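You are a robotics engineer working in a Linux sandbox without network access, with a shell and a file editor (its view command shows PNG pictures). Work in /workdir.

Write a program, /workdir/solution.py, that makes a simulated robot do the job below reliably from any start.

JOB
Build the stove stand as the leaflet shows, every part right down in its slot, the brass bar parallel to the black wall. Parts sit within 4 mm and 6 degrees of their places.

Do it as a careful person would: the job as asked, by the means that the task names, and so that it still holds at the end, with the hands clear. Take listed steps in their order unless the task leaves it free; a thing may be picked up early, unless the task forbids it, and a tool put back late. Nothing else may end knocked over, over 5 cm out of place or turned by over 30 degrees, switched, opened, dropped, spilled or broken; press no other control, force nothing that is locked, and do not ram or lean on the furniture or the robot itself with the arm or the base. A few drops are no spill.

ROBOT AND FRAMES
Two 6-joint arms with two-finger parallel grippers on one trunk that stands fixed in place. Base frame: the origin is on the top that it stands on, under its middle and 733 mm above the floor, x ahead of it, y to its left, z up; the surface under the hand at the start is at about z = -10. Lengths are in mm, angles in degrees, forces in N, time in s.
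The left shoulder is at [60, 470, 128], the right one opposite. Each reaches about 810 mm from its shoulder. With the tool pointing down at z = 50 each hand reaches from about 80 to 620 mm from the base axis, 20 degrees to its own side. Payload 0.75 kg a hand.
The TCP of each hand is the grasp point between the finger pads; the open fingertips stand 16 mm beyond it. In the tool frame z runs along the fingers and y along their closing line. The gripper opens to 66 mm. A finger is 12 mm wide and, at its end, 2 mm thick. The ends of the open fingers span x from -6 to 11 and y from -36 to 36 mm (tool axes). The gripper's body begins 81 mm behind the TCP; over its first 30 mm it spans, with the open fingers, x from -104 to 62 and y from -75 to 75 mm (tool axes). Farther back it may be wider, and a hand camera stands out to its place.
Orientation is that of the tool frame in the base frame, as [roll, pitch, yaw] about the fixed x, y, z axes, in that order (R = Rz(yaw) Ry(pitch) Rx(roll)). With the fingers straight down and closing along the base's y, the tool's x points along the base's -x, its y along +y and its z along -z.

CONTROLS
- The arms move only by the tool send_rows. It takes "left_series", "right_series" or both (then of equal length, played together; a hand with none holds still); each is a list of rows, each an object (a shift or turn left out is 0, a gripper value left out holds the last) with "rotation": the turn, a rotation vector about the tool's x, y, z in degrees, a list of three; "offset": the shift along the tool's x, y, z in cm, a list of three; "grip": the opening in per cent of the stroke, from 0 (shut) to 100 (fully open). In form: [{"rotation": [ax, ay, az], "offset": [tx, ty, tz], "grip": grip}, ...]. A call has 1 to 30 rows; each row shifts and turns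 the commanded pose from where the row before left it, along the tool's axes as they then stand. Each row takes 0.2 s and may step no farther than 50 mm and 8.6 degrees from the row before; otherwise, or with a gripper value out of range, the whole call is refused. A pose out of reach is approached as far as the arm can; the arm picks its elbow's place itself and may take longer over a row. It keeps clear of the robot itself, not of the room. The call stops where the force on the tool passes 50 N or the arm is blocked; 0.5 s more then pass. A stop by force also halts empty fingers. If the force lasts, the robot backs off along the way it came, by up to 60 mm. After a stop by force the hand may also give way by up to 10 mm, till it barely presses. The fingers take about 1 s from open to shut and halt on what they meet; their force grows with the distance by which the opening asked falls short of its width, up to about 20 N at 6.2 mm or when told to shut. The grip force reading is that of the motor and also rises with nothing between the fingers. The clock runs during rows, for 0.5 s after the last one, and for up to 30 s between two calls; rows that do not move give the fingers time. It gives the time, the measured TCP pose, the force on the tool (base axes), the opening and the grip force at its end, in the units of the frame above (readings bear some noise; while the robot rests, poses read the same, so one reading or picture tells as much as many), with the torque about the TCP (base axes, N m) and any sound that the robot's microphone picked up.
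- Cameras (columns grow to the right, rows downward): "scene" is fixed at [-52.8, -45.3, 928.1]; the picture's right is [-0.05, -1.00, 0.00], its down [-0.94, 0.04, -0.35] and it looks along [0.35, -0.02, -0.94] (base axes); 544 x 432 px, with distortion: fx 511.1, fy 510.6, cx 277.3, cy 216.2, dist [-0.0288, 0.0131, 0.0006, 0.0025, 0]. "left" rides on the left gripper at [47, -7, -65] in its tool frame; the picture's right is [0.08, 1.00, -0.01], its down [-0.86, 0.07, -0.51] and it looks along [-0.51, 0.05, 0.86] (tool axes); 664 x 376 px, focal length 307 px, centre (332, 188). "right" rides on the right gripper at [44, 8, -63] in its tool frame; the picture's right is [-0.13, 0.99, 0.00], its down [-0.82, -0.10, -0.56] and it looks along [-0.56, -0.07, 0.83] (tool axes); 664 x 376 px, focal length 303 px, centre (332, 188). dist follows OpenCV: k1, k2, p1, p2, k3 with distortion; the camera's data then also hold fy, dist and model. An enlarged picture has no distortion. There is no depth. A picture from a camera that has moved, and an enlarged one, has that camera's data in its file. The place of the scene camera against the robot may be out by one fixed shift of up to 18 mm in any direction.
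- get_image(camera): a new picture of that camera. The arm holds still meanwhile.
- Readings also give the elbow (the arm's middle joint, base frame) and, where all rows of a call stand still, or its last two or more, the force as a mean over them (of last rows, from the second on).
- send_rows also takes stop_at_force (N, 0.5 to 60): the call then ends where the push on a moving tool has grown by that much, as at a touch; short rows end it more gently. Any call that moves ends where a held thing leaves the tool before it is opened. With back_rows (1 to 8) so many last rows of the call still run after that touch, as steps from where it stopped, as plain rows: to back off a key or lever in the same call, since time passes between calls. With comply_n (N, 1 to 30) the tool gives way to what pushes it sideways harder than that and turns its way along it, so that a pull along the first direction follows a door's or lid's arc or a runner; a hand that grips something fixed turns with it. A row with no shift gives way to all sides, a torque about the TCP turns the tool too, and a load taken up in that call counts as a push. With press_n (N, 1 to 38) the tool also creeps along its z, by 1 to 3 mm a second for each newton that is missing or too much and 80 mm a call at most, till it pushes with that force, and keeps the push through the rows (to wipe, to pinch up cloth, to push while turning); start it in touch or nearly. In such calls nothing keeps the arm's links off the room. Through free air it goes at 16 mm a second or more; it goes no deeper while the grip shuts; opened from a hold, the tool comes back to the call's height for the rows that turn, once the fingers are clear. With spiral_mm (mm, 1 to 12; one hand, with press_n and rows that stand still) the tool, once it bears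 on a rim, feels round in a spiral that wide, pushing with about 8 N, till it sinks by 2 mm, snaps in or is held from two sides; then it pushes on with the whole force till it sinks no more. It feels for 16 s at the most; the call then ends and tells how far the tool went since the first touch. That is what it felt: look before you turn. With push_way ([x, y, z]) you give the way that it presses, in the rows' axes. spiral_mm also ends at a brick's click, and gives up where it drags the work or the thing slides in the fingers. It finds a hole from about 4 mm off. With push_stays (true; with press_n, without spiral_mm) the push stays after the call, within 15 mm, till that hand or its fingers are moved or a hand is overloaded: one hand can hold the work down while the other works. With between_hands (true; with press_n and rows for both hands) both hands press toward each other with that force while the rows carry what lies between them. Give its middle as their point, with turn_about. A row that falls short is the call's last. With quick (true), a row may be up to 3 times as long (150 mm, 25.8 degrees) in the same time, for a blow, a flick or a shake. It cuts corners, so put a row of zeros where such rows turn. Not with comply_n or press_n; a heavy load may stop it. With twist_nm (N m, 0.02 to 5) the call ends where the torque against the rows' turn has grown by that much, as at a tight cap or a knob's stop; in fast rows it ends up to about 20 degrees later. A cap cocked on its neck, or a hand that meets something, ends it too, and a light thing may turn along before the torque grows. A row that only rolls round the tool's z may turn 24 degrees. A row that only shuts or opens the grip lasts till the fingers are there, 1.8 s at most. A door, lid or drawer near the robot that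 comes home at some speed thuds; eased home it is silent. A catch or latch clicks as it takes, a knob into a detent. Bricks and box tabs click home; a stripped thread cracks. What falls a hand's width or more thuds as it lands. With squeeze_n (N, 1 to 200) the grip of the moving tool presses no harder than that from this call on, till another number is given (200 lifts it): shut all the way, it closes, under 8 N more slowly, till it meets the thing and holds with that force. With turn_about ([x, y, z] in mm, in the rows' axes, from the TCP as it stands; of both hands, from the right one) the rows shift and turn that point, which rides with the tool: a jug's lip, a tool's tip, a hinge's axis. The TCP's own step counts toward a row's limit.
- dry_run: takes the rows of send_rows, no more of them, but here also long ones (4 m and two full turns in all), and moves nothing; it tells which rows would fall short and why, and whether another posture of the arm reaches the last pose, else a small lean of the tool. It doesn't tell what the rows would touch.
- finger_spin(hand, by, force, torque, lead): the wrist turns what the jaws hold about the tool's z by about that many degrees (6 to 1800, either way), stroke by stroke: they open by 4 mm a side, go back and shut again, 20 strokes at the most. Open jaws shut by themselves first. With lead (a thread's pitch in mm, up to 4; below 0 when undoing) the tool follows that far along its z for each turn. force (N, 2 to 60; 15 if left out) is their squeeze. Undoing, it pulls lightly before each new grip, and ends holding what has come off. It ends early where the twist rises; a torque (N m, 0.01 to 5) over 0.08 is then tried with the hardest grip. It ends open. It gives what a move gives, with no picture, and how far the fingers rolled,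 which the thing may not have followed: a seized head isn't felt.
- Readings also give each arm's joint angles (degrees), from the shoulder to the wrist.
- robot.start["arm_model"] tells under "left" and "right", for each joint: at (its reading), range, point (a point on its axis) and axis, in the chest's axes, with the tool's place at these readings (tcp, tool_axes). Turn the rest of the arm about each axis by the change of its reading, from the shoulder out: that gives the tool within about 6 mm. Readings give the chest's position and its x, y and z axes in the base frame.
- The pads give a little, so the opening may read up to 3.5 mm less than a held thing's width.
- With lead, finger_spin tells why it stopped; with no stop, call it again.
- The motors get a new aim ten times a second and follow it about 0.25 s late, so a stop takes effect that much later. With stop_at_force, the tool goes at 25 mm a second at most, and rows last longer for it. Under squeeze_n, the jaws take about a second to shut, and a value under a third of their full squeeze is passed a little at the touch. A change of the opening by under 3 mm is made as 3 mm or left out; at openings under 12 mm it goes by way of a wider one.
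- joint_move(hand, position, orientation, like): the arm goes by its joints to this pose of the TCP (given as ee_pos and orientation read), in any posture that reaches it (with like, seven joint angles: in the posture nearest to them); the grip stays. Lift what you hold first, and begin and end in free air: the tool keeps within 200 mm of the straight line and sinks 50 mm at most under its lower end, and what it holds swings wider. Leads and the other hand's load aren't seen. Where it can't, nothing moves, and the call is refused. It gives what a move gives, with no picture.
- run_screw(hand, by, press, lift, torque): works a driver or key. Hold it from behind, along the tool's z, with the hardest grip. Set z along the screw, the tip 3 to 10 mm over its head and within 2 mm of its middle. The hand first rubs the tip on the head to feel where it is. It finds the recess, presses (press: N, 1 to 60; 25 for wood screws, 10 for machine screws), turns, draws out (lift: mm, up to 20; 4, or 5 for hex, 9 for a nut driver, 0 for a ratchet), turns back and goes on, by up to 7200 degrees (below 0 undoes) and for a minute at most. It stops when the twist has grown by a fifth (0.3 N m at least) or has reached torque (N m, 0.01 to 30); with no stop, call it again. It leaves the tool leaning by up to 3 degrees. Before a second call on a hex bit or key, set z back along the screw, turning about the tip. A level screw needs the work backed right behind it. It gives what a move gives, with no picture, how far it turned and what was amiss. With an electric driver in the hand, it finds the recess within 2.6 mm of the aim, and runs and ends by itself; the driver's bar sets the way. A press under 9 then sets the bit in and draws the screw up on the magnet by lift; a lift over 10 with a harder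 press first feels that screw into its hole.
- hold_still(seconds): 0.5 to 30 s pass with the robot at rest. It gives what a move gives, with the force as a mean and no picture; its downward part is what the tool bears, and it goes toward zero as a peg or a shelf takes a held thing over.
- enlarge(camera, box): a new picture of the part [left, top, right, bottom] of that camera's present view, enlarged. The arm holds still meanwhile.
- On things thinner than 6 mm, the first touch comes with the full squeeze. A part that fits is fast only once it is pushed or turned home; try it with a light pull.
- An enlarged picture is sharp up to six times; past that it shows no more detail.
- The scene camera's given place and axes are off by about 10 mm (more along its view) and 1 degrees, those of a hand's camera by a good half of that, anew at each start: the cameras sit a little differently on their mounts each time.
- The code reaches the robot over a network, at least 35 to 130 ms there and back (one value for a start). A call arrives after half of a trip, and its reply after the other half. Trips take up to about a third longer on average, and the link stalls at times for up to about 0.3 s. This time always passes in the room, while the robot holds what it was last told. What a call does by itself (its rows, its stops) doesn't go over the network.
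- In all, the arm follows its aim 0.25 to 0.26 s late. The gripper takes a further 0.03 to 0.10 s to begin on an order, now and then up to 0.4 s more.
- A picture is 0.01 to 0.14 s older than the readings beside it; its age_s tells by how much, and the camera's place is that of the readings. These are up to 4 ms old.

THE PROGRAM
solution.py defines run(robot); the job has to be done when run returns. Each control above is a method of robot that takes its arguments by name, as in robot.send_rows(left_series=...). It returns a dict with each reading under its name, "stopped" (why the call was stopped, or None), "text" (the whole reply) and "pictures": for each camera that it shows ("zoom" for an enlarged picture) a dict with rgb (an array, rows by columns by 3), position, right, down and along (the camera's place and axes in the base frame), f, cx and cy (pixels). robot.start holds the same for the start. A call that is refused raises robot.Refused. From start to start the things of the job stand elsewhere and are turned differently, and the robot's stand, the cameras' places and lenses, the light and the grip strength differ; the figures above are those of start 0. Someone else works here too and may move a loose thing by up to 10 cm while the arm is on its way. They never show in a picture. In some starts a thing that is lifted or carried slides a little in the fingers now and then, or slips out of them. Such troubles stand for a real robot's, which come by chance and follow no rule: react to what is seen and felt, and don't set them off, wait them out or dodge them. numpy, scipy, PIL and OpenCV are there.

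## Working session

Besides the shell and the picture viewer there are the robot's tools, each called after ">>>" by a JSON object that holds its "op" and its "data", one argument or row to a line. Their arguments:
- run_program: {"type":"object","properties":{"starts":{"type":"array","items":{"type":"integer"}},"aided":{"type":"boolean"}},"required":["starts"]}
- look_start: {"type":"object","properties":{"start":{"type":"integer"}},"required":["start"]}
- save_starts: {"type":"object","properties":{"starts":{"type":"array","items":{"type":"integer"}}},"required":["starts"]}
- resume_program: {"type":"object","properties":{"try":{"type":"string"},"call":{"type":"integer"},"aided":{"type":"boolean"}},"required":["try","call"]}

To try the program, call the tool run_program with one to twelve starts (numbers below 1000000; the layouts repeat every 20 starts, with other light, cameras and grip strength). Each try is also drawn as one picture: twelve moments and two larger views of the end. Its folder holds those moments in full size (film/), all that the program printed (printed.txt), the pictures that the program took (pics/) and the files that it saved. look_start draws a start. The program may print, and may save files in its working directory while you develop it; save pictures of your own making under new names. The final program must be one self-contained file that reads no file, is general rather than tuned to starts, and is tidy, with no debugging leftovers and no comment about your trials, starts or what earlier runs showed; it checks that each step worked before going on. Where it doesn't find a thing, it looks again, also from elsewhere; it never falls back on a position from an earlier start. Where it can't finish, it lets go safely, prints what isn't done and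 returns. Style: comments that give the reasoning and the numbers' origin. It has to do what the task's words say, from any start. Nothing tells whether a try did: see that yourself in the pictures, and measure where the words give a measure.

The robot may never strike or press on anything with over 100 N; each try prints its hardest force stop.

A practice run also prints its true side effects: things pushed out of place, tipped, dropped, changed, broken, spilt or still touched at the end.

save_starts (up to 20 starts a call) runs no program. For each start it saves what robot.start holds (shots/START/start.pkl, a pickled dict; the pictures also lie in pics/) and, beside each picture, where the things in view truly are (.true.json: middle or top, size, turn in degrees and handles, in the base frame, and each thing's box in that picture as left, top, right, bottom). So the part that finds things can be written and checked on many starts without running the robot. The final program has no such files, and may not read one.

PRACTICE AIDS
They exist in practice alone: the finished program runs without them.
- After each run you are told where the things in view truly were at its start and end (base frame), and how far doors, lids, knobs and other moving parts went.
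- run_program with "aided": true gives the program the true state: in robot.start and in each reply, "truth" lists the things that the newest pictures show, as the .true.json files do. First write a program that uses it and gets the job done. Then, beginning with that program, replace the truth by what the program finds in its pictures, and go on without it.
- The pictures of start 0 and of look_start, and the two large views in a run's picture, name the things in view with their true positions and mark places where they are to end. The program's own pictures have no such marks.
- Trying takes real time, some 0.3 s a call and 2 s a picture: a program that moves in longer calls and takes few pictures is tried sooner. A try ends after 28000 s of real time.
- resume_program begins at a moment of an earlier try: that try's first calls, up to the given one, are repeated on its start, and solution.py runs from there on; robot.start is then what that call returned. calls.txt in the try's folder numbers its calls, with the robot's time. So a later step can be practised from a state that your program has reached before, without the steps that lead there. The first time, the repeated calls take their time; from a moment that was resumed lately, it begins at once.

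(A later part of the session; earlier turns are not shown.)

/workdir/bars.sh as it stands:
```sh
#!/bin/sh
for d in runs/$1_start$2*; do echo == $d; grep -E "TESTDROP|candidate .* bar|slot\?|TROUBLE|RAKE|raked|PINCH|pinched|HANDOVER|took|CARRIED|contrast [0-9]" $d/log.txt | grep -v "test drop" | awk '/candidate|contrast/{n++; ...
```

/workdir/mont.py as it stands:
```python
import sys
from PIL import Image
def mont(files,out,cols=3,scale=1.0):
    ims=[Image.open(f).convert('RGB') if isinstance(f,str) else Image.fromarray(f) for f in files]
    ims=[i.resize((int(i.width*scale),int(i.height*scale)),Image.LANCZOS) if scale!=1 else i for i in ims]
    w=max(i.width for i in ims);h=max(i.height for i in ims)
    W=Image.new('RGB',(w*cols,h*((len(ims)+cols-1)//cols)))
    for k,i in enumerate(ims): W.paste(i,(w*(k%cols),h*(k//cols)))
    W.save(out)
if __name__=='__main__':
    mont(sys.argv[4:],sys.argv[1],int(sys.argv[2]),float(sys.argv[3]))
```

>>> {"op": "run_program", "data": {
  "starts": [60,62,63,64,65,66,68,69,70,78]
}}

```text
start 60: the program ran to its end; ended at 980 s after 554 calls; force stops 0; side effects: none; picture: runs/033_start60/film.png
truly, at the start (base frame, mm): cast foot middle [267.0, -64.0, 1.0], turned 10.0 degrees; grooved post middle [365.0, 222.0, 36.0], turned 96.0 degrees; grooved post middle [369.0, 178.0, 36.0], turned 96.0 degrees; grooved post middle [373.0, 135.0, 36.0], turned -172.0 degrees; grooved post middle [378.0, 91.0, 36.0], turned -82.0 degrees; vented wall middle [348.0, -411.0, 26.0], turned 164.0 degrees; vented wall middle [357.0, -379.0, 26.0], turned 164.0 degrees; vented wall middle [366.0, -347.0, 26.0], turned 164.0 degrees; port wall middle [375.0, -317.0, 26.0], turned 164.0 degrees; brass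 cross bar middle [394.0, -252.0, 10.0], turned 164.0 degrees; steel cross bar middle [385.0, -283.0, 10.0], turned 164.0 degrees; leaflet middle [538.0, 54.0, 115.0], turned -91.0 degrees; post holder middle [371.0, 156.0, 0.0], turned -84.0 degrees; plate holder middle [371.0, -331.0, -1.0], turned -106.0 degrees
truly, at the end (base frame, mm): cast foot middle [261.0, -45.0, 1.0], turned 16.0 degrees; priming dish middle [262.0, -45.0, 13.0], turned -179.0 degrees; purple burner middle [262.0, -45.0, 23.0], turned 145.0 degrees; grooved post middle [317.0, -76.0, 35.0], turned 16.0 degrees; grooved post middle [230.0, -101.0, 35.0], turned 106.0 degrees; grooved post middle [205.0, -14.0, 35.0], turned -165.0 degrees; grooved post middle [292.0, 12.0, 35.0], turned -75.0 degrees; vented wall middle [249.0, 0.0, 42.0], turned -164.0 degrees; vented wall middle [305.0, -32.0, 42.0], turned -74.0 degrees; vented wall middle [273.0, -88.0, 42.0], turned -164.0 degrees; port wall middle [217.0, -58.0, 42.0], turned -74.0 degrees; brass cross bar middle [262.0, -45.0, 72.0], turned -74.0 degrees; steel cross bar middle [262.0, -45.0, 72.0], turned -163.0 degrees; plate holder middle [368.0, -337.0, -1.0], turned -107.0 degrees; post holder middle [367.0, 162.0, 0.0], turned -84.0 degrees
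The stand is built.

start 62: the program ran to its end; ended at 1205 s after 623 calls; force stops 0; side effects: none; picture: runs/033_start62/film.png
truly, at the start (base frame, mm): cast foot middle [270.0, 16.0, 8.0], turned 4.0 degrees; priming dish middle [509.0, 213.0, 4.0], turned -127.0 degrees; purple burner middle [225.0, 238.0, 15.0], turned 58.0 degrees; grooved post middle [392.0, 328.0, 50.0], turned -11.0 degrees; grooved post middle [376.0, 280.0, 50.0], turned 72.0 degrees; grooved post middle [360.0, 231.0, 50.0], turned 72.0 degrees; grooved post middle [345.0, 182.0, 50.0], turned 72.0 degrees; vented wall middle [266.0, -334.0, 38.0], turned -167.0 degrees; vented wall middle [258.0, -297.0, 38.0], turned -167.0 degrees; vented wall middle [249.0, -259.0, 38.0], turned -167.0 degrees; port wall middle [241.0, -223.0, 38.0], turned -167.0 degrees; brass cross bar middle [223.0, -145.0, 20.0], turned -167.0 degrees; steel cross bar middle [231.0, -183.0, 20.0], turned -167.0 degrees; post holder middle [368.0, 255.0, 7.0], turned -108.0 degrees; plate holder middle [245.0, -240.0, 6.0], turned -77.0 degrees; leaflet middle [575.0, -70.0, 128.0], turned -103.0 degrees
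truly, at the end (base frame, mm): cast foot middle [263.0, -13.0, 8.0], turned 3.0 degrees; priming dish middle [262.0, -13.0, 23.0], turned 177.0 degrees; purple burner middle [263.0, -14.0, 35.0], turned 91.0 degrees; grooved post middle [319.0, -63.0, 49.0], turned 94.0 degrees; grooved post middle [213.0, -70.0, 49.0], turned 3.0 degrees; grooved post middle [313.0, 43.0, 49.0], turned 3.0 degrees; grooved post middle [206.0, 37.0, 49.0], turned 3.0 degrees; vented wall middle [259.0, 39.0, 57.0], turned 4.0 degrees; vented wall middle [315.0, -11.0, 57.0], turned 93.0 degrees; vented wall middle [267.0, -66.0, 57.0], turned -176.0 degrees; port wall middle [209.0, -18.0, 57.0], turned -87.0 degrees; brass cross bar middle [263.0, -15.0, 91.0], turned -85.0 degrees; steel cross bar middle [180.0, 240.0, -3.0], turned -61.0 degrees; post holder middle [368.0, 255.0, 7.0], turned -108.0 degrees; plate holder middle [253.0, -239.0, 6.0], turned -79.0 degrees
Not done: the right hand can't take over the steel bar.
Parts still to be fitted: steel bar

start 63: the program ran to its end; ended at 1348 s after 584 calls; force stops 0; side effects: none; picture: runs/033_start63/film.png
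truly, at the start (base frame, mm): cast foot middle [225.0, 63.0, 10.0], turned 76.0 degrees; priming dish middle [286.0, 240.0, 6.0], turned -148.0 degrees; purple burner middle [365.0, -65.0, 16.0], turned 161.0 degrees; grooved post middle [442.0, 282.0, 51.0], turned 58.0 degrees; grooved post middle [420.0, 236.0, 51.0], turned 149.0 degrees; grooved post middle [399.0, 190.0, 51.0], turned 65.0 degrees; grooved post middle [377.0, 144.0, 51.0], turned 161.0 degrees; vented wall middle [228.0, -330.0, 39.0], turned 166.0 degrees; vented wall middle [238.0, -292.0, 39.0], turned 166.0 degrees; vented wall middle [247.0, -255.0, 39.0], turned 166.0 degrees; port wall middle [257.0, -218.0, 39.0], turned 166.0 degrees; brass cross bar middle [276.0, -143.0, 21.0], turned 166.0 degrees; steel cross bar middle [267.0, -180.0, 21.0], turned 166.0 degrees; plate holder middle [252.0, -236.0, 8.0], turned -104.0 degrees; post holder middle [409.0, 213.0, 9.0], turned -115.0 degrees; leaflet middle [648.0, 28.0, 136.0], turned -112.0 degrees
truly, at the end (base frame, mm): cast foot middle [200.0, -8.0, 10.0], turned 81.0 degrees; priming dish middle [200.0, -7.0, 24.0], turned -131.0 degrees; purple burner middle [199.0, -7.0, 36.0], turned -177.0 degrees; grooved post middle [139.0, -52.0, 50.0], turned -9.0 degrees; grooved post middle [243.0, -69.0, 50.0], turned -100.0 degrees; grooved post middle [260.0, 35.0, 50.0], turned -9.0 degrees; grooved post middle [157.0, 52.0, 50.0], turned 81.0 degrees; vented wall middle [209.0, 44.0, 58.0], turned -9.0 degrees; vented wall middle [252.0, -16.0, 58.0], turned -100.0 degrees; vented wall middle [191.0, -59.0, 58.0], turned 171.0 degrees; port wall middle [149.0, 0.0, 57.0], turned -100.0 degrees; brass cross bar middle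 [268.0, -108.0, 6.0], turned 168.0 degrees; steel cross bar middle [266.0, -181.0, 21.0], turned 166.0 degrees; plate holder middle [252.0, -237.0, 8.0], turned -104.0 degrees; post holder middle [404.0, 215.0, 9.0], turned -114.0 degrees
Not done: the brass bar is nowhere that it could be picked up from.
Parts still to be fitted: brass bar, steel bar

start 64: the program ran to its end; ended at 795 s after 451 calls; force stops 0; side effects: ss bar0 is still touched; picture: runs/033_start64/film.png
truly, at the start (base frame, mm): cast foot middle [233.0, 3.0, 3.0], turned -176.0 degrees; priming dish middle [430.0, 11.0, -1.0], turned -2.0 degrees; purple burner middle [227.0, 182.0, 8.0], turned -29.0 degrees; grooved post middle [328.0, 344.0, 41.0], turned 101.0 degrees; grooved post middle [337.0, 298.0, 41.0], turned 101.0 degrees; grooved post middle [346.0, 252.0, 41.0], turned -169.0 degrees; grooved post middle [354.0, 206.0, 41.0], turned 101.0 degrees; vented wall middle [246.0, -305.0, 30.0], turned 148.0 degrees; vented wall middle [264.0, -274.0, 30.0], turned 148.0 degrees; vented wall middle [283.0, -244.0, 30.0], turned -31.0 degrees; port wall middle [301.0, -215.0, 30.0], turned 148.0 degrees; brass cross bar middle [340.0, -153.0, 13.0], turned 148.0 degrees; steel cross bar middle [321.0, -183.0, 13.0], turned 148.0 degrees; plate holder middle [293.0, -229.0, 1.0], turned -122.0 degrees; leaflet middle [579.0, -78.0, 124.0], turned -100.0 degrees; post holder middle [341.0, 275.0, 2.0], turned -79.0 degrees
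truly, at the end (base frame, mm): cast foot middle [233.0, 3.0, 3.0], turned -176.0 degrees; priming dish middle [232.0, 2.0, 16.0], turned -116.0 degrees; purple burner middle [232.0, 3.0, 27.0], turned -25.0 degrees; grooved post middle [188.0, -49.0, 40.0], turned 4.0 degrees; grooved post middle [279.0, 55.0, 40.0], turned 4.0 degrees; grooved post middle [181.0, 49.0, 40.0], turned -176.0 degrees; grooved post middle [285.0, -43.0, 40.0], turned 94.0 degrees; vented wall middle [231.0, 52.0, 47.0], turned 4.0 degrees; vented wall middle [282.0, 5.0, 47.0], turned -87.0 degrees; vented wall middle [236.0, -47.0, 47.0], turned 4.0 degrees; port wall middle [184.0, -1.0, 47.0], turned -86.0 degrees; brass cross bar middle [310.0, 472.0, 281.0], turned 180.0 degrees; steel cross bar middle [319.0, -185.0, 13.0], turned 148.0 degrees; post holder middle [340.0, 277.0, 2.0], turned -80.0 degrees; plate holder middle [291.0, -231.0, 1.0], turned -122.0 degrees
Not done: no arm can bring the brass bar to its place.
Parts still to be fitted: brass bar, steel bar

start 65: the program ran to its end; ended at 792 s after 462 calls; force stops 0; side effects: none; picture: runs/033_start65/film.png
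truly, at the start (base frame, mm): cast foot middle [185.0, 61.0, 8.0], turned -69.0 degrees; priming dish middle [164.0, 254.0, 4.0], turned 169.0 degrees; purple burner middle [355.0, 39.0, 13.0], turned -81.0 degrees; grooved post middle [377.0, 327.0, 47.0], turned 77.0 degrees; grooved post middle [366.0, 280.0, 47.0], turned 77.0 degrees; grooved post middle [355.0, 233.0, 47.0], turned 77.0 degrees; grooved post middle [344.0, 186.0, 47.0], turned 161.0 degrees; vented wall middle [267.0, -311.0, 36.0], turned 166.0 degrees; vented wall middle [276.0, -276.0, 36.0], turned 166.0 degrees; vented wall middle [285.0, -240.0, 36.0], turned 166.0 degrees; port wall middle [294.0, -205.0, 36.0], turned 166.0 degrees; brass cross bar middle [312.0, -134.0, 18.0], turned 166.0 degrees; steel cross bar middle [303.0, -169.0, 18.0], turned 166.0 degrees; plate holder middle [289.0, -222.0, 6.0], turned -104.0 degrees; post holder middle [360.0, 257.0, 7.0], turned -103.0 degrees; leaflet middle [586.0, 136.0, 125.0], turned -93.0 degrees
truly, at the end (base frame, mm): cast foot middle [174.0, 29.0, 8.0], turned -65.0 degrees; priming dish middle [174.0, 30.0, 21.0], turned 169.0 degrees; purple burner middle [173.0, 29.0, 33.0], turned -86.0 degrees; grooved post middle [150.0, -37.0, 46.0], turned 25.0 degrees; grooved post middle [241.0, 5.0, 46.0], turned 25.0 degrees; grooved post middle [107.0, 53.0, 46.0], turned 25.0 degrees; grooved post middle [198.0, 96.0, 46.0], turned 116.0 degrees; vented wall middle [153.0, 74.0, 53.0], turned -155.0 degrees; vented wall middle [220.0, 49.0, 53.0], turned 115.0 degrees; vented wall middle [196.0, -17.0, 53.0], turned -155.0 degrees; port wall middle [128.0, 7.0, 53.0], turned -64.0 degrees; brass cross bar middle [376.0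, -38.0, -3.0], turned -119.0 degrees; steel cross bar middle [300.0, -177.0, 18.0], turned 166.0 degrees; post holder middle [360.0, 257.0, 7.0], turned -103.0 degrees; plate holder middle [286.0, -231.0, 6.0], turned -104.0 degrees
Not done: the left hand can't take over the brass bar.
Parts still to be fitted: brass bar, steel bar

start 66: the program ran to its end; ended at 770 s after 455 calls; force stops 0; side effects: none; picture: runs/033_start66/film.png
truly, at the start (base frame, mm): cast foot middle [276.0, 18.0, 5.0], turned 22.0 degrees; priming dish middle [388.0, 102.0, 1.0], turned 10.0 degrees; purple burner middle [150.0, 275.0, 11.0], turned -116.0 degrees; grooved post middle [348.0, 326.0, 46.0], turned 104.0 degrees; grooved post middle [360.0, 277.0, 46.0], turned 104.0 degrees; grooved post middle [373.0, 228.0, 46.0], turned 104.0 degrees; grooved post middle [385.0, 178.0, 46.0], turned -161.0 degrees; vented wall middle [414.0, -363.0, 34.0], turned -143.0 degrees; vented wall middle [391.0, -331.0, 34.0], turned -143.0 degrees; vented wall middle [368.0, -300.0, 34.0], turned -143.0 degrees; port wall middle [345.0, -269.0, 34.0], turned -143.0 degrees; brass cross bar middle [299.0, -207.0, 16.0], turned -143.0 degrees; steel cross bar middle [322.0, -238.0, 16.0], turned -143.0 degrees; plate holder middle [356.0, -285.0, 3.0], turned -53.0 degrees; post holder middle [366.0, 252.0, 4.0], turned -76.0 degrees; leaflet middle [699.0, -8.0, 140.0], turned -77.0 degrees
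truly, at the end (base frame, mm): cast foot middle [276.0, 18.0, 5.0], turned 22.0 degrees; priming dish middle [275.0, 18.0, 19.0], turned 65.0 degrees; purple burner middle [275.0, 18.0, 31.0], turned -124.0 degrees; grooved post middle [247.0, -52.0, 45.0], turned 23.0 degrees; grooved post middle [206.0, 46.0, 45.0], turned 112.0 degrees; grooved post middle [304.0, 87.0, 45.0], turned 113.0 degrees; grooved post middle [344.0, -11.0, 45.0], turned -157.0 degrees; vented wall middle [296.0, -32.0, 53.0], turned -158.0 degrees; vented wall middle [255.0, 66.0, 53.0], turned 22.0 degrees; vented wall middle [324.0, 37.0, 53.0], turned 112.0 degrees; port wall middle [226.0, -4.0, 53.0], turned -67.0 degrees; brass cross bar middle [174.0, -162.0, -6.0], turned -90.0 degrees; steel cross bar middle [327.0, -243.0, 16.0], turned -144.0 degrees; plate holder middle [361.0, -290.0, 3.0], turned -54.0 degrees; post holder middle [366.0, 254.0, 4.0], turned -76.0 degrees
Not done: the left hand can't take over the brass bar.
Parts still to be fitted: brass bar, steel bar

start 68: the program ran to its end; ended at 1159 s after 650 calls; force stops 0; side effects: ss bar0 is still touched; picture: runs/033_start68/film.png
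truly, at the start (base frame, mm): cast foot middle [340.0, 83.0, 9.0], turned 101.0 degrees; priming dish middle [214.0, 203.0, 6.0], turned -167.0 degrees; purple burner middle [253.0, 351.0, 14.0], turned 162.0 degrees; grooved post middle [427.0, 334.0, 45.0], turned 78.0 degrees; grooved post middle [417.0, 291.0, 45.0], turned 78.0 degrees; grooved post middle [408.0, 248.0, 45.0], turned 78.0 degrees; grooved post middle [399.0, 204.0, 45.0], turned 78.0 degrees; vented wall middle [383.0, -238.0, 35.0], turned -178.0 degrees; vented wall middle [382.0, -204.0, 35.0], turned -178.0 degrees; vented wall middle [381.0, -170.0, 35.0], turned -178.0 degrees; port wall middle [380.0, -138.0, 35.0], turned -178.0 degrees; brass cross bar middle [377.0, -70.0, 19.0], turned -178.0 degrees; steel cross bar middle [378.0, -103.0, 19.0], turned -178.0 degrees; post holder middle [413.0, 269.0, 8.0], turned -102.0 degrees; leaflet middle [595.0, 59.0, 116.0], turned -80.0 degrees; plate holder middle [380.0, -154.0, 7.0], turned -88.0 degrees
truly, at the end (base frame, mm): cast foot middle [225.0, -15.0, 9.0], turned 173.0 degrees; priming dish middle [225.0, -14.0, 21.0], turned -82.0 degrees; purple burner middle [225.0, -13.0, 32.0], turned -146.0 degrees; grooved post middle [174.0, -55.0, 44.0], turned -7.0 degrees; grooved post middle [185.0, 36.0, 44.0], turned 83.0 degrees; grooved post middle [276.0, 25.0, 44.0], turned -7.0 degrees; grooved post middle [265.0, -67.0, 44.0], turned -97.0 degrees; vented wall middle [231.0, 30.0, 51.0], turned -7.0 degrees; vented wall middle [271.0, -21.0, 51.0], turned -97.0 degrees; vented wall middle [219.0, -62.0, 51.0], turned 173.0 degrees; port wall middle [180.0, -10.0, 51.0], turned -97.0 degrees; brass cross bar middle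 [308.0, 463.0, 286.0], turned -3.0 degrees; steel cross bar middle [378.0, -116.0, 19.0], turned -179.0 degrees; post holder middle [413.0, 269.0, 8.0], turned -103.0 degrees; plate holder middle [378.0, -167.0, 7.0], turned -89.0 degrees
Not done: no arm can bring the brass bar to its place.
Parts still to be fitted: brass bar, steel bar

start 69: the program ran to its end; ended at 985 s after 555 calls; force stops 0; side effects: ss bar1 is still touched; picture: runs/033_start69/film.png
truly, at the start (base frame, mm): cast foot middle [213.0, 0.0, 11.0], turned -172.0 degrees; priming dish middle [361.0, -4.0, 7.0], turned -85.0 degrees; purple burner middle [267.0, 259.0, 16.0], turned -92.0 degrees; grooved post middle [398.0, 334.0, 48.0], turned 87.0 degrees; grooved post middle [396.0, 288.0, 48.0], turned 87.0 degrees; grooved post middle [393.0, 242.0, 48.0], turned 87.0 degrees; grooved post middle [391.0, 196.0, 48.0], turned 87.0 degrees; vented wall middle [306.0, -317.0, 37.0], turned -168.0 degrees; vented wall middle [298.0, -283.0, 37.0], turned -168.0 degrees; vented wall middle [291.0, -249.0, 37.0], turned -168.0 degrees; port wall middle [284.0, -216.0, 37.0], turned -168.0 degrees; brass cross bar middle [269.0, -146.0, 21.0], turned -168.0 degrees; steel cross bar middle [276.0, -181.0, 21.0], turned -168.0 degrees; post holder middle [395.0, 265.0, 10.0], turned -93.0 degrees; plate holder middle [287.0, -232.0, 9.0], turned -78.0 degrees; leaflet middle [558.0, -17.0, 130.0], turned -95.0 degrees
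truly, at the end (base frame, mm): cast foot middle [213.0, 0.0, 11.0], turned -172.0 degrees; priming dish middle [214.0, 0.0, 24.0], turned -107.0 degrees; purple burner middle [214.0, 1.0, 35.0], turned -144.0 degrees; grooved post middle [268.0, -41.0, 47.0], turned 9.0 degrees; grooved post middle [173.0, -55.0, 47.0], turned 8.0 degrees; grooved post middle [253.0, 54.0, 47.0], turned 8.0 degrees; grooved post middle [159.0, 40.0, 47.0], turned 8.0 degrees; vented wall middle [206.0, 46.0, 54.0], turned 8.0 degrees; vented wall middle [260.0, 6.0, 54.0], turned -81.0 degrees; vented wall middle [220.0, -48.0, 54.0], turned -171.0 degrees; port wall middle [166.0, -8.0, 54.0], turned -81.0 degrees; brass cross bar middle [213.0, -2.0, 85.0], turned -81.0 degrees; steel cross bar middle [298.0, 475.0, 283.0], turned 179.0 degrees; post holder middle [390.0, 267.0, 10.0], turned -92.0 degrees; plate holder middle [290.0, -233.0, 9.0], turned -78.0 degrees
Not done: no arm can bring the steel bar to its place.
Parts still to be fitted: steel bar

start 70: the program ran to its end; ended at 782 s after 446 calls; force stops 0; side effects: none; picture: runs/033_start70/film.png
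truly, at the start (base frame, mm): cast foot middle [285.0, -26.0, 6.0], turned -69.0 degrees; priming dish middle [157.0, 220.0, 2.0], turned 36.0 degrees; purple burner middle [120.0, 23.0, 11.0], turned 19.0 degrees; grooved post middle [367.0, 311.0, 42.0], turned 79.0 degrees; grooved post middle [362.0, 267.0, 42.0], turned 83.0 degrees; grooved post middle [357.0, 223.0, 42.0], turned 83.0 degrees; grooved post middle [351.0, 178.0, 42.0], turned 83.0 degrees; vented wall middle [144.0, -344.0, 32.0], turned -179.0 degrees; vented wall middle [143.0, -311.0, 32.0], turned -179.0 degrees; vented wall middle [142.0, -277.0, 32.0], turned -179.0 degrees; port wall middle [141.0, -244.0, 32.0], turned -179.0 degrees; brass cross bar middle [140.0, -175.0, 15.0], turned -179.0 degrees; steel cross bar middle [140.0, -209.0, 15.0], turned -179.0 degrees; leaflet middle [512.0, -115.0, 118.0], turned -101.0 degrees; post holder middle [359.0, 245.0, 5.0], turned -97.0 degrees; plate holder middle [142.0, -260.0, 4.0], turned -89.0 degrees
truly, at the end (base frame, mm): cast foot middle [285.0, -26.0, 6.0], turned -69.0 degrees; priming dish middle [284.0, -27.0, 18.0], turned 59.0 degrees; purple burner middle [285.0, -28.0, 29.0], turned 10.0 degrees; grooved post middle [345.0, -53.0, 41.0], turned 21.0 degrees; grooved post middle [258.0, -86.0, 41.0], turned 22.0 degrees; grooved post middle [311.0, 34.0, 41.0], turned 21.0 degrees; grooved post middle [225.0, 0.0, 41.0], turned 21.0 degrees; vented wall middle [301.0, -70.0, 48.0], turned -158.0 degrees; vented wall middle [268.0, 17.0, 48.0], turned 22.0 degrees; vented wall middle [329.0, -10.0, 48.0], turned 111.0 degrees; port wall middle [242.0, -44.0, 48.0], turned -69.0 degrees; brass cross bar middle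 [292.0, -197.0, -4.0], turned -60.0 degrees; steel cross bar middle [140.0, -209.0, 15.0], turned -179.0 degrees; post holder middle [356.0, 245.0, 5.0], turned -96.0 degrees; plate holder middle [141.0, -260.0, 4.0], turned -89.0 degrees
Not done: the left hand can't take over the brass bar.
Parts still to be fitted: brass bar, steel bar

start 78: the program ran to its end; ended at 863 s after 507 calls; force stops 0; side effects: ss bar0 is still touched; picture: runs/033_start78/film.png
truly, at the start (base frame, mm): cast foot middle [297.0, 5.0, 7.0], turned 167.0 degrees; priming dish middle [219.0, 399.0, 3.0], turned -112.0 degrees; purple burner middle [107.0, 228.0, 12.0], turned -51.0 degrees; grooved post middle [369.0, 271.0, 44.0], turned 157.0 degrees; grooved post middle [350.0, 230.0, 44.0], turned 68.0 degrees; grooved post middle [331.0, 189.0, 44.0], turned 65.0 degrees; grooved post middle [311.0, 147.0, 44.0], turned 65.0 degrees; vented wall middle [281.0, -305.0, 33.0], turned -168.0 degrees; vented wall middle [274.0, -272.0, 33.0], turned -168.0 degrees; vented wall middle [267.0, -238.0, 33.0], turned -168.0 degrees; port wall middle [261.0, -206.0, 33.0], turned -168.0 degrees; brass cross bar middle [247.0, -136.0, 17.0], turned -168.0 degrees; steel cross bar middle [254.0, -170.0, 17.0], turned -168.0 degrees; post holder middle [340.0, 209.0, 6.0], turned -115.0 degrees; plate holder middle [264.0, -221.0, 5.0], turned -78.0 degrees; leaflet middle [586.0, 133.0, 120.0], turned -88.0 degrees
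truly, at the end (base frame, mm): cast foot middle [288.0, -21.0, 7.0], turned 169.0 degrees; priming dish middle [289.0, -21.0, 20.0], turned 144.0 degrees; purple burner middle [288.0, -21.0, 31.0], turned -31.0 degrees; grooved post middle [233.0, -58.0, 43.0], turned 79.0 degrees; grooved post middle [326.0, -76.0, 43.0], turned 169.0 degrees; grooved post middle [343.0, 17.0, 43.0], turned -10.0 degrees; grooved post middle [250.0, 34.0, 43.0], turned -11.0 degrees; vented wall middle [297.0, 25.0, 50.0], turned -11.0 degrees; vented wall middle [335.0, -29.0, 50.0], turned -101.0 degrees; vented wall middle [279.0, -67.0, 50.0], turned 170.0 degrees; port wall middle [241.0, -12.0, 50.0], turned -101.0 degrees; brass cross bar middle [308.0, 472.0, 277.0], turned 180.0 degrees; steel cross bar middle [255.0, -170.0, 17.0], turned -169.0 degrees; post holder middle [335.0, 212.0, 6.0], turned -114.0 degrees; plate holder middle [265.0, -220.0, 5.0], turned -79.0 degrees
Not done: no arm can bring the brass bar to its place.
Parts still to be fitted: brass bar, steel bar
```

```bash
cd /workdir && ./bars.sh 033 "" 22
```

```text
== runs/033_start60
[428] TESTDROP [ 424.51 -259.32   94.13]
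1 x [442] candidate brass bar 0.87 [ 407.09 -246.72   10.22] [-0.3 -2.1] 0.89 541 [ 0.27  0.96 -0.04
[442] slot? [0.8, 0.71, 0.65, 0.87] [  -1.11    2.4     7.37    0.07  129.32 -124.66]
[442] PINCH right [-10.55   0.    16.  ] 0.29
[451] pinched 1.0 19.14 [-1.1 -0.6 11.4]
[451] TROUBLE the brass bar isn't where it should be
[462] slot? [0.81, 0.72, 0.69] [ 0.04  0.47  1.4  -0.45 -0.14  0.28]
[505] TESTDROP [ 412.89 -292.79  135.95]
[519] slot? [0.9, 0.72, 0.62] [ 0.56 -0.49 -0.32  0.11 -0.08 -0.13]
== runs/033_start62
[410] TESTDROP [ 204.86 -148.35  134.23]
[424] slot? [0.38, 0.31, 0.39] [ 1.55  0.38  7.38  0.15 -0.06 -0.06]
[430] slot? [0.25, 0.23, 0.22] [ 0.43  0.03 -0.06  0.7  -0.06 -0.49]
2 x [437] candidate brass bar 0.82 [ 220.69 -162.44   18.29] [ 0.33 -1.91] 0.82 520 [-0.11  0.99 -0.
[437] slot? [0.38, 0.58, 0.5, 0.91, 0.82] [-1.91 -6.36  9.04 86.55 -5.23 -5.53]
[437] PINCH right [-34.18   0.    16.  ] 1.09
[448] pinched 21.9 22.42 [-1.7 -3.9 16.6]
[449] HANDOVER 1.77 [170.   120.   166.54] [29.57  0.   14.16  0.   50.    0.  ]
[461] took 1.5 21.7
[517] TESTDROP [245.69 -14.44 157.16]
[531] slot? [0.25, 0.27, 0.28] [-0.82 -0.5   7.18  2.07  0.1   0.65]
[537] slot? [0.4, 0.41, 0.51] [-11.04  -0.09   7.73  -0.27   0.15  -0.08]
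4 x [544] candidate steel bar 0.89 [ 173.78 -201.18   18.22] [-1.9  -2.97] 0.97 153 [ 0.97  0.25 -0.
[544] slot? [0.3, 0.29, 0.27, 0.84, 0.8, 0.82, 0.89] [-113.32 -186.57  -61.29   64.67   79.77   73.6
[544] PINCH right [-12.78   0.    16.  ] 0.39
[555] pinched 0.0 22.42 [-2.5 -2.3 16.3]
[555] TROUBLE the steel bar isn't where it should be
[566] slot? [0.42, 0.43, 0.42] [-1.32 -0.21  4.31 -0.01 -0.02 -0.16]
[572] slot? [0.23, 0.29, 0.25] [-0.46  0.98  4.46  0.36 -0.12 -0.27]
[579] slot? [0.39, 0.38, 0.36] [-1.69 -0.3  -0.26  3.22 -0.01 -0.16]
3 x [586] candidate steel bar 0.79 [385.96  52.18  -1.62] [-0.1  -7.65] 0.84 683 [ 0.92 -0.38 -0.13]
[586] slot? [0.31, 0.31, 0.29, 0.84, 0.8, 0.79] [119.58  56.02 -80.33  85.98  53.07  46.36]
== runs/033_start63
[413] TESTDROP [264.24 -60.07 163.77]
[428] slot? [0.34, 0.41, 0.54] [-1.11 -0.2   7.5  -4.73  0.03 -0.01]
[434] slot? [0.15, 0.19, 0.18] [ 0.08 -0.16  3.39  0.69 -0.02  0.3 ]
[441] slot? [0.5, 0.56, 0.53] [ 4.44  0.66  3.92 -3.77  0.05 -0.03]
[449] slot? [0.22, 0.21, 0.22] [ 1.43 -0.53  8.45  0.49  0.04  0.31]
[449] TROUBLE the brass bar is nowhere that it could be picked up from
[460] slot? [0.33, 0.43, 0.54] [ 0.72 -0.07  7.66 -5.22  0.01 -0.04]
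[466] slot? [0.16, 0.16, 0.14] [-0.65  0.48  4.06  0.71 -0.03  1.21]
[473] slot? [0.45, 0.56, 0.53] [ 2.65  0.55  4.12 -3.76  0.13 -0.05]
[481] slot? [0.22, 0.2, 0.23] [-4.72 -0.37  8.47  0.45 -0.04  0.04]
[492] slot? [0.35, 0.4, 0.53] [-0.17 -0.08  7.6  -4.25  0.   -0.01]
[498] slot? [0.15, 0.19, 0.17] [ 6.93 -0.1   4.05 -0.91  0.02 -0.39]
[505] slot? [0.48, 0.54, 0.51] [-1.88  0.59  4.02 -3.6   0.16 -0.03]
[513] slot? [0.23, 0.24, 0.23] [ 2.04 -0.96  2.73 -1.26  0.07 -0.32]
[524] slot? [0.32, 0.43, 0.54] [-0.09 -0.02  7.71 -5.43  0.03 -0.06]
[530] slot? [0.15, 0.19, 0.16] [ 7.1  -0.13  3.87 -1.42  0.04 -0.44]
[537] slot? [0.5, 0.57, 0.51] [ 1.63  0.47  4.19 -3.75  0.1  -0.01]
[545] slot? [0.2, 0.23, 0.22] [-0.6  -0.63  3.4   0.01 -0.03  0.05]
[556] slot? [0.33, 0.42, 0.55] [ 0.12 -0.05  7.67 -5.52 -0.02 -0.04]
[562] slot? [0.17, 0.2, 0.17] [ 6.94 -0.35  4.05  0.    0.04 -0.73]
[569] slot? [0.48, 0.57, 0.57] [ 4.66  0.56  4.36 -3.59  0.28  0.11]
[577] slot? [0.24, 0.24, 0.22] [ 0.2  -0.45  3.11 -1.02  0.04  0.11]
== runs/033_start64
[390] TESTDROP [ 337.36 -117.38  159.12]
2 x [404] candidate brass bar 0.81 [ 247.91 -321.47   11.55] [2.49 4.89] 0.82 356 [0.53 0.84 0.09] [
[404] slot? [0.37, 0.35, 0.32, 0.86, 0.81] [  20.07   -6.58    6.96   15.42 -114.57 -123.49]
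[404] PINCH right [-11.49   0.    16.  ] 0.37
[416] pinched 19.6 20.52 [ 0.3 -1.7 11.8]
[417] HANDOVER 2.18 [170.   120.   163.86] [29.57  0.   13.17  0.   50.    0.  ]
[429] took 1.4 19.6
[432] TROUBLE no arm can bring the brass bar to its place
== runs/033_start65
[410] TESTDROP [ 284.84 -141.16  143.12]
8 x [424] candidate brass bar 0.83 [320.56 -80.69  -2.42] [ 0.26 -1.9 ] 1.0 671 [-0.47 -0.88 -0.03] 
[424] slot? [0.76, 0.58, 0.63, 0.99, 0.86, 0.96, 0.81, 0.83, 0.93, 0.88, 0.83] [ -5.97 -72.06 -11.03
[424] PINCH right [16.94  0.   16.  ] 0.49
[436] pinched 20.3 21.18 [-1.8 -1.6 12.3]
[437] TROUBLE the left hand can't take over the brass bar
== runs/033_start66
[403] TESTDROP [ 294.54 -219.19   92.84]
3 x [417] candidate brass bar 0.8 [ 295.81 -202.67   14.79] [0.06 5.02] 0.9 605 [-0.67  0.74  0.09] 
[417] slot? [0.42, 0.31, 0.34, 0.92, 0.85, 0.8] [   2.37   -2.37   10.05    6.49 -125.2  -122.74]
[417] PINCH right [12.68  0.   16.  ] 0.32
[429] pinched 21.5 22.27 [-2.1 -2.7 17.7]
[430] TROUBLE the left hand can't take over the brass bar
== runs/033_start68
[115] TROUBLE the burner isn't where it should be
[546] TESTDROP [397.28 -73.56  86.23]
1 x [560] candidate brass bar 0.98 [ 432.71 -158.89   29.07] [  0.92 -23.59] 1.0 134 [-0.92 -0.02 -0
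[560] slot? [0.81, 0.76, 0.73, 0.98] [-61.17  89.31  21.52 -87.2   85.59 -57.01]
[560] PINCH right [-10.68   0.    16.  ] 0.29
[576] pinched 0.0 19.34 [-1.4 -0.1 10.4]
[576] TROUBLE the brass bar isn't where it should be
[587] slot? [0.81, 0.75, 0.74] [ 1.44 -0.17  0.39  0.04  0.02  0.04]
[598] TROUBLE stopped in row 7 (right hand): the held thing left the tool
2 x [611] candidate brass bar 0.83 [380.65 -61.77  18.51] [-0.09 -4.6 ] 0.84 571 [ 0.09 -0.99 -0.08]
[611] slot? [0.62, 0.46, 0.52, 0.86, 0.83] [ 1.14 -4.02  8.48 91.19  2.61  2.93]
[611] PINCH right [-15.68   0.    16.  ] 0.41
[622] pinched 18.4 19.34 [ 1.2  2.2 14.2]
[623] HANDOVER 0.25 [170.   160.   170.87] [29.57  0.   12.55  0.   50.    0.  ]
[634] took 1.2 18.4
[637] TROUBLE no arm can bring the brass bar to its place
== runs/033_start69
[112] TROUBLE the burner isn't where it should be
[158] TROUBLE stopped in row 7 (left hand): the held thing left the tool
[171] slot? [0.96, 0.86, 0.81, 0.78, 0.72] [ 0.16  0.21  0.36 -0.03  0.03  1.2 ]
[421] TESTDROP [ 290.45 -148.38  143.33]
1 x [435] candidate brass bar 0.86 [ 278.61 -142.27   19.35] [-2.02 -3.2 ] 0.87 767 [-0.22  0.97 -0.
[435] slot? [0.68, 0.71, 0.67, 0.86] [ 11.34  -1.49   7.27 -93.2    0.88   2.28]
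[435] PINCH right [-11.25   0.    16.  ] 0.3
[446] pinched 1.6 20.16 [ 0.7 -1.2  8.5]
[446] TROUBLE the brass bar isn't where it should be
[457] slot? [0.71, 0.7, 0.67] [-0.   -0.22  0.14  0.13  0.03 -0.12]
[495] TESTDROP [ 296.76 -174.44  147.55]
4 x [509] candidate steel bar 0.82 [ 281.66 -202.68   22.86] [-0.54  1.11] 0.95 730 [ 0.03 -1.    0.
[509] slot? [0.73, 0.57, 0.56, 0.93, 0.83, 0.86, 0.82] [ 1.43 -8.45 10.14 89.89 -7.39 -8.07]
[509] PINCH right [-11.25   0.    16.  ] 0.3
[520] pinched 19.2 20.16 [-0.9 -1.6 11.2]
[521] HANDOVER 0.89 [170.   160.   171.65] [29.57  0.   12.98  0.   50.    0.  ]
[533] took 1.3 19.2
[536] TROUBLE no arm can bring the steel bar to its place
== runs/033_start70
[392] TESTDROP [199.26 -89.84 166.8 ]
4 x [406] candidate brass bar 0.82 [ 159.11 -122.77   -3.18] [-0.31 -0.34] 0.9 777 [-0.01  1.   -0.0
[406] slot? [0.3, 0.49, 0.67, 0.89, 0.91, 0.82, 0.82] [ -23.61  -44.16  -10.27    0.08  127.32 -126.
[406] PINCH right [-15.8   0.   16. ] 0.5
[419] pinched 18.6 19.51 [-1.3 -3.4 13.8]
[420] TROUBLE the left hand can't take over the brass bar
== runs/033_start78
[231] TROUBLE stopped in row 7 (left hand): the held thing left the tool
[244] slot? [0.82, 0.78, 0.71, 0.68, 0.66] [ 0.99 -0.66  1.52 -0.19  0.53 -0.33]
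[450] TESTDROP [ 229.87 -143.37   97.15]
1 x [464] candidate brass bar 0.95 [ 241.71 -132.59   16.63] [-0.94 -0.83] 0.96 286 [-0.18  0.98 -0.
[464] slot? [0.31, 0.22, 0.39, 0.95] [ 0.85  1.53  7.37 90.83 -0.22 -1.68]
[464] PINCH right [11.02  0.   16.  ] 0.3
[475] pinched 18.7 19.83 [ 0.  -1.1 16.7]
[476] HANDOVER 0.7 [170.   120.   168.59] [29.57  0.   12.81  0.   50.    0.  ]
[487] took 1.1 18.7
[490] TROUBLE no arm can bring the brass bar to its place
```

```bash
cd /workdir && cat dev/port.py; cat > dev/pic.py <<'E'
import sys,glob,os
d=sys.argv[1];a,b=int(sys.argv[2]),int(sys.argv[3])
en=[int(l.split()[0]) for l in open(d+'/calls.txt') if 'enlarge' in l]
fs=sorted(glob.glob(d+'/pics/*_zoom.png'),key=lambda p:int(os.path.basename(p).split('_')[0]))
print(*[f for c,f in zip(en,fs) if a<=c<=b]);print([c for c in en if a<=c<=b],file=sys.stderr)
E
python3 mont.py /tmp/m.png 3 0.75 $(python3 dev/pic.py runs/033_start63 420 441)
```

```text
from off import *
def check(sc,t,vs,h):
    h.put(shift(*h.pose()[:2, 3], sc.table) @ turn(Z, yaw_of(h.pose())));ok=[]
    for v in vs:
        f=sc.fit(h,sc.doubt(h,5,1.5),[v]);v.camera=h.pose()@inv(f.pose)@v.camera
        if f.support>.6: ok.append(v)
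    L=[];S.note=lambda *a:L.append(a);t0=time.time()
    fs=list(fallen_bars(sc,t,h,ok));print(t.name,len(ok),round(time.time()-t0),'table',round(sc.table))
    for a in sorted(L,key=lambda a:-a[2])[:4]:
        print('  ',*[round(float(x),2) if np.isscalar(x) else x for x in a[2:]])
if __name__=='__main__':
  for d,calls,name in (('026_start89',(408,410,412),'brass bar'),('031_start123',(454,456,458),'brass bar'),('026_start82',(412,414,416),'brass bar'),('031_start124',(440,442,444),'steel bar')):
    print(d);d='/workdir/runs/'+d;sc=load(cks(d)[10+(name[0]=='s')]);t=sc.supply(name)[0];sc.lose(t)
    check(sc,t,views_of(sc,d,calls,1),sc.things[1])
  for d,k in (('027_start63',0),('027_start64',0),('027_start70',1)):
    print(d);d='/workdir/runs/'+d;sc=load(cks(d)[1+k]);vs,tr=pickle.load(open(sorted(glob.glob(d+'/drop*.pkl'))[k],'rb'));vs=[View(*v) for v in vs]
    t=sc.lost[0];print([x['centre'] for x in tr if NAMES.get(x.get('name'))==t.name]);check(sc,t,vs,sc.things[1])[423, 426, 428, 430, 432, 434, 436, 438, 441]
```

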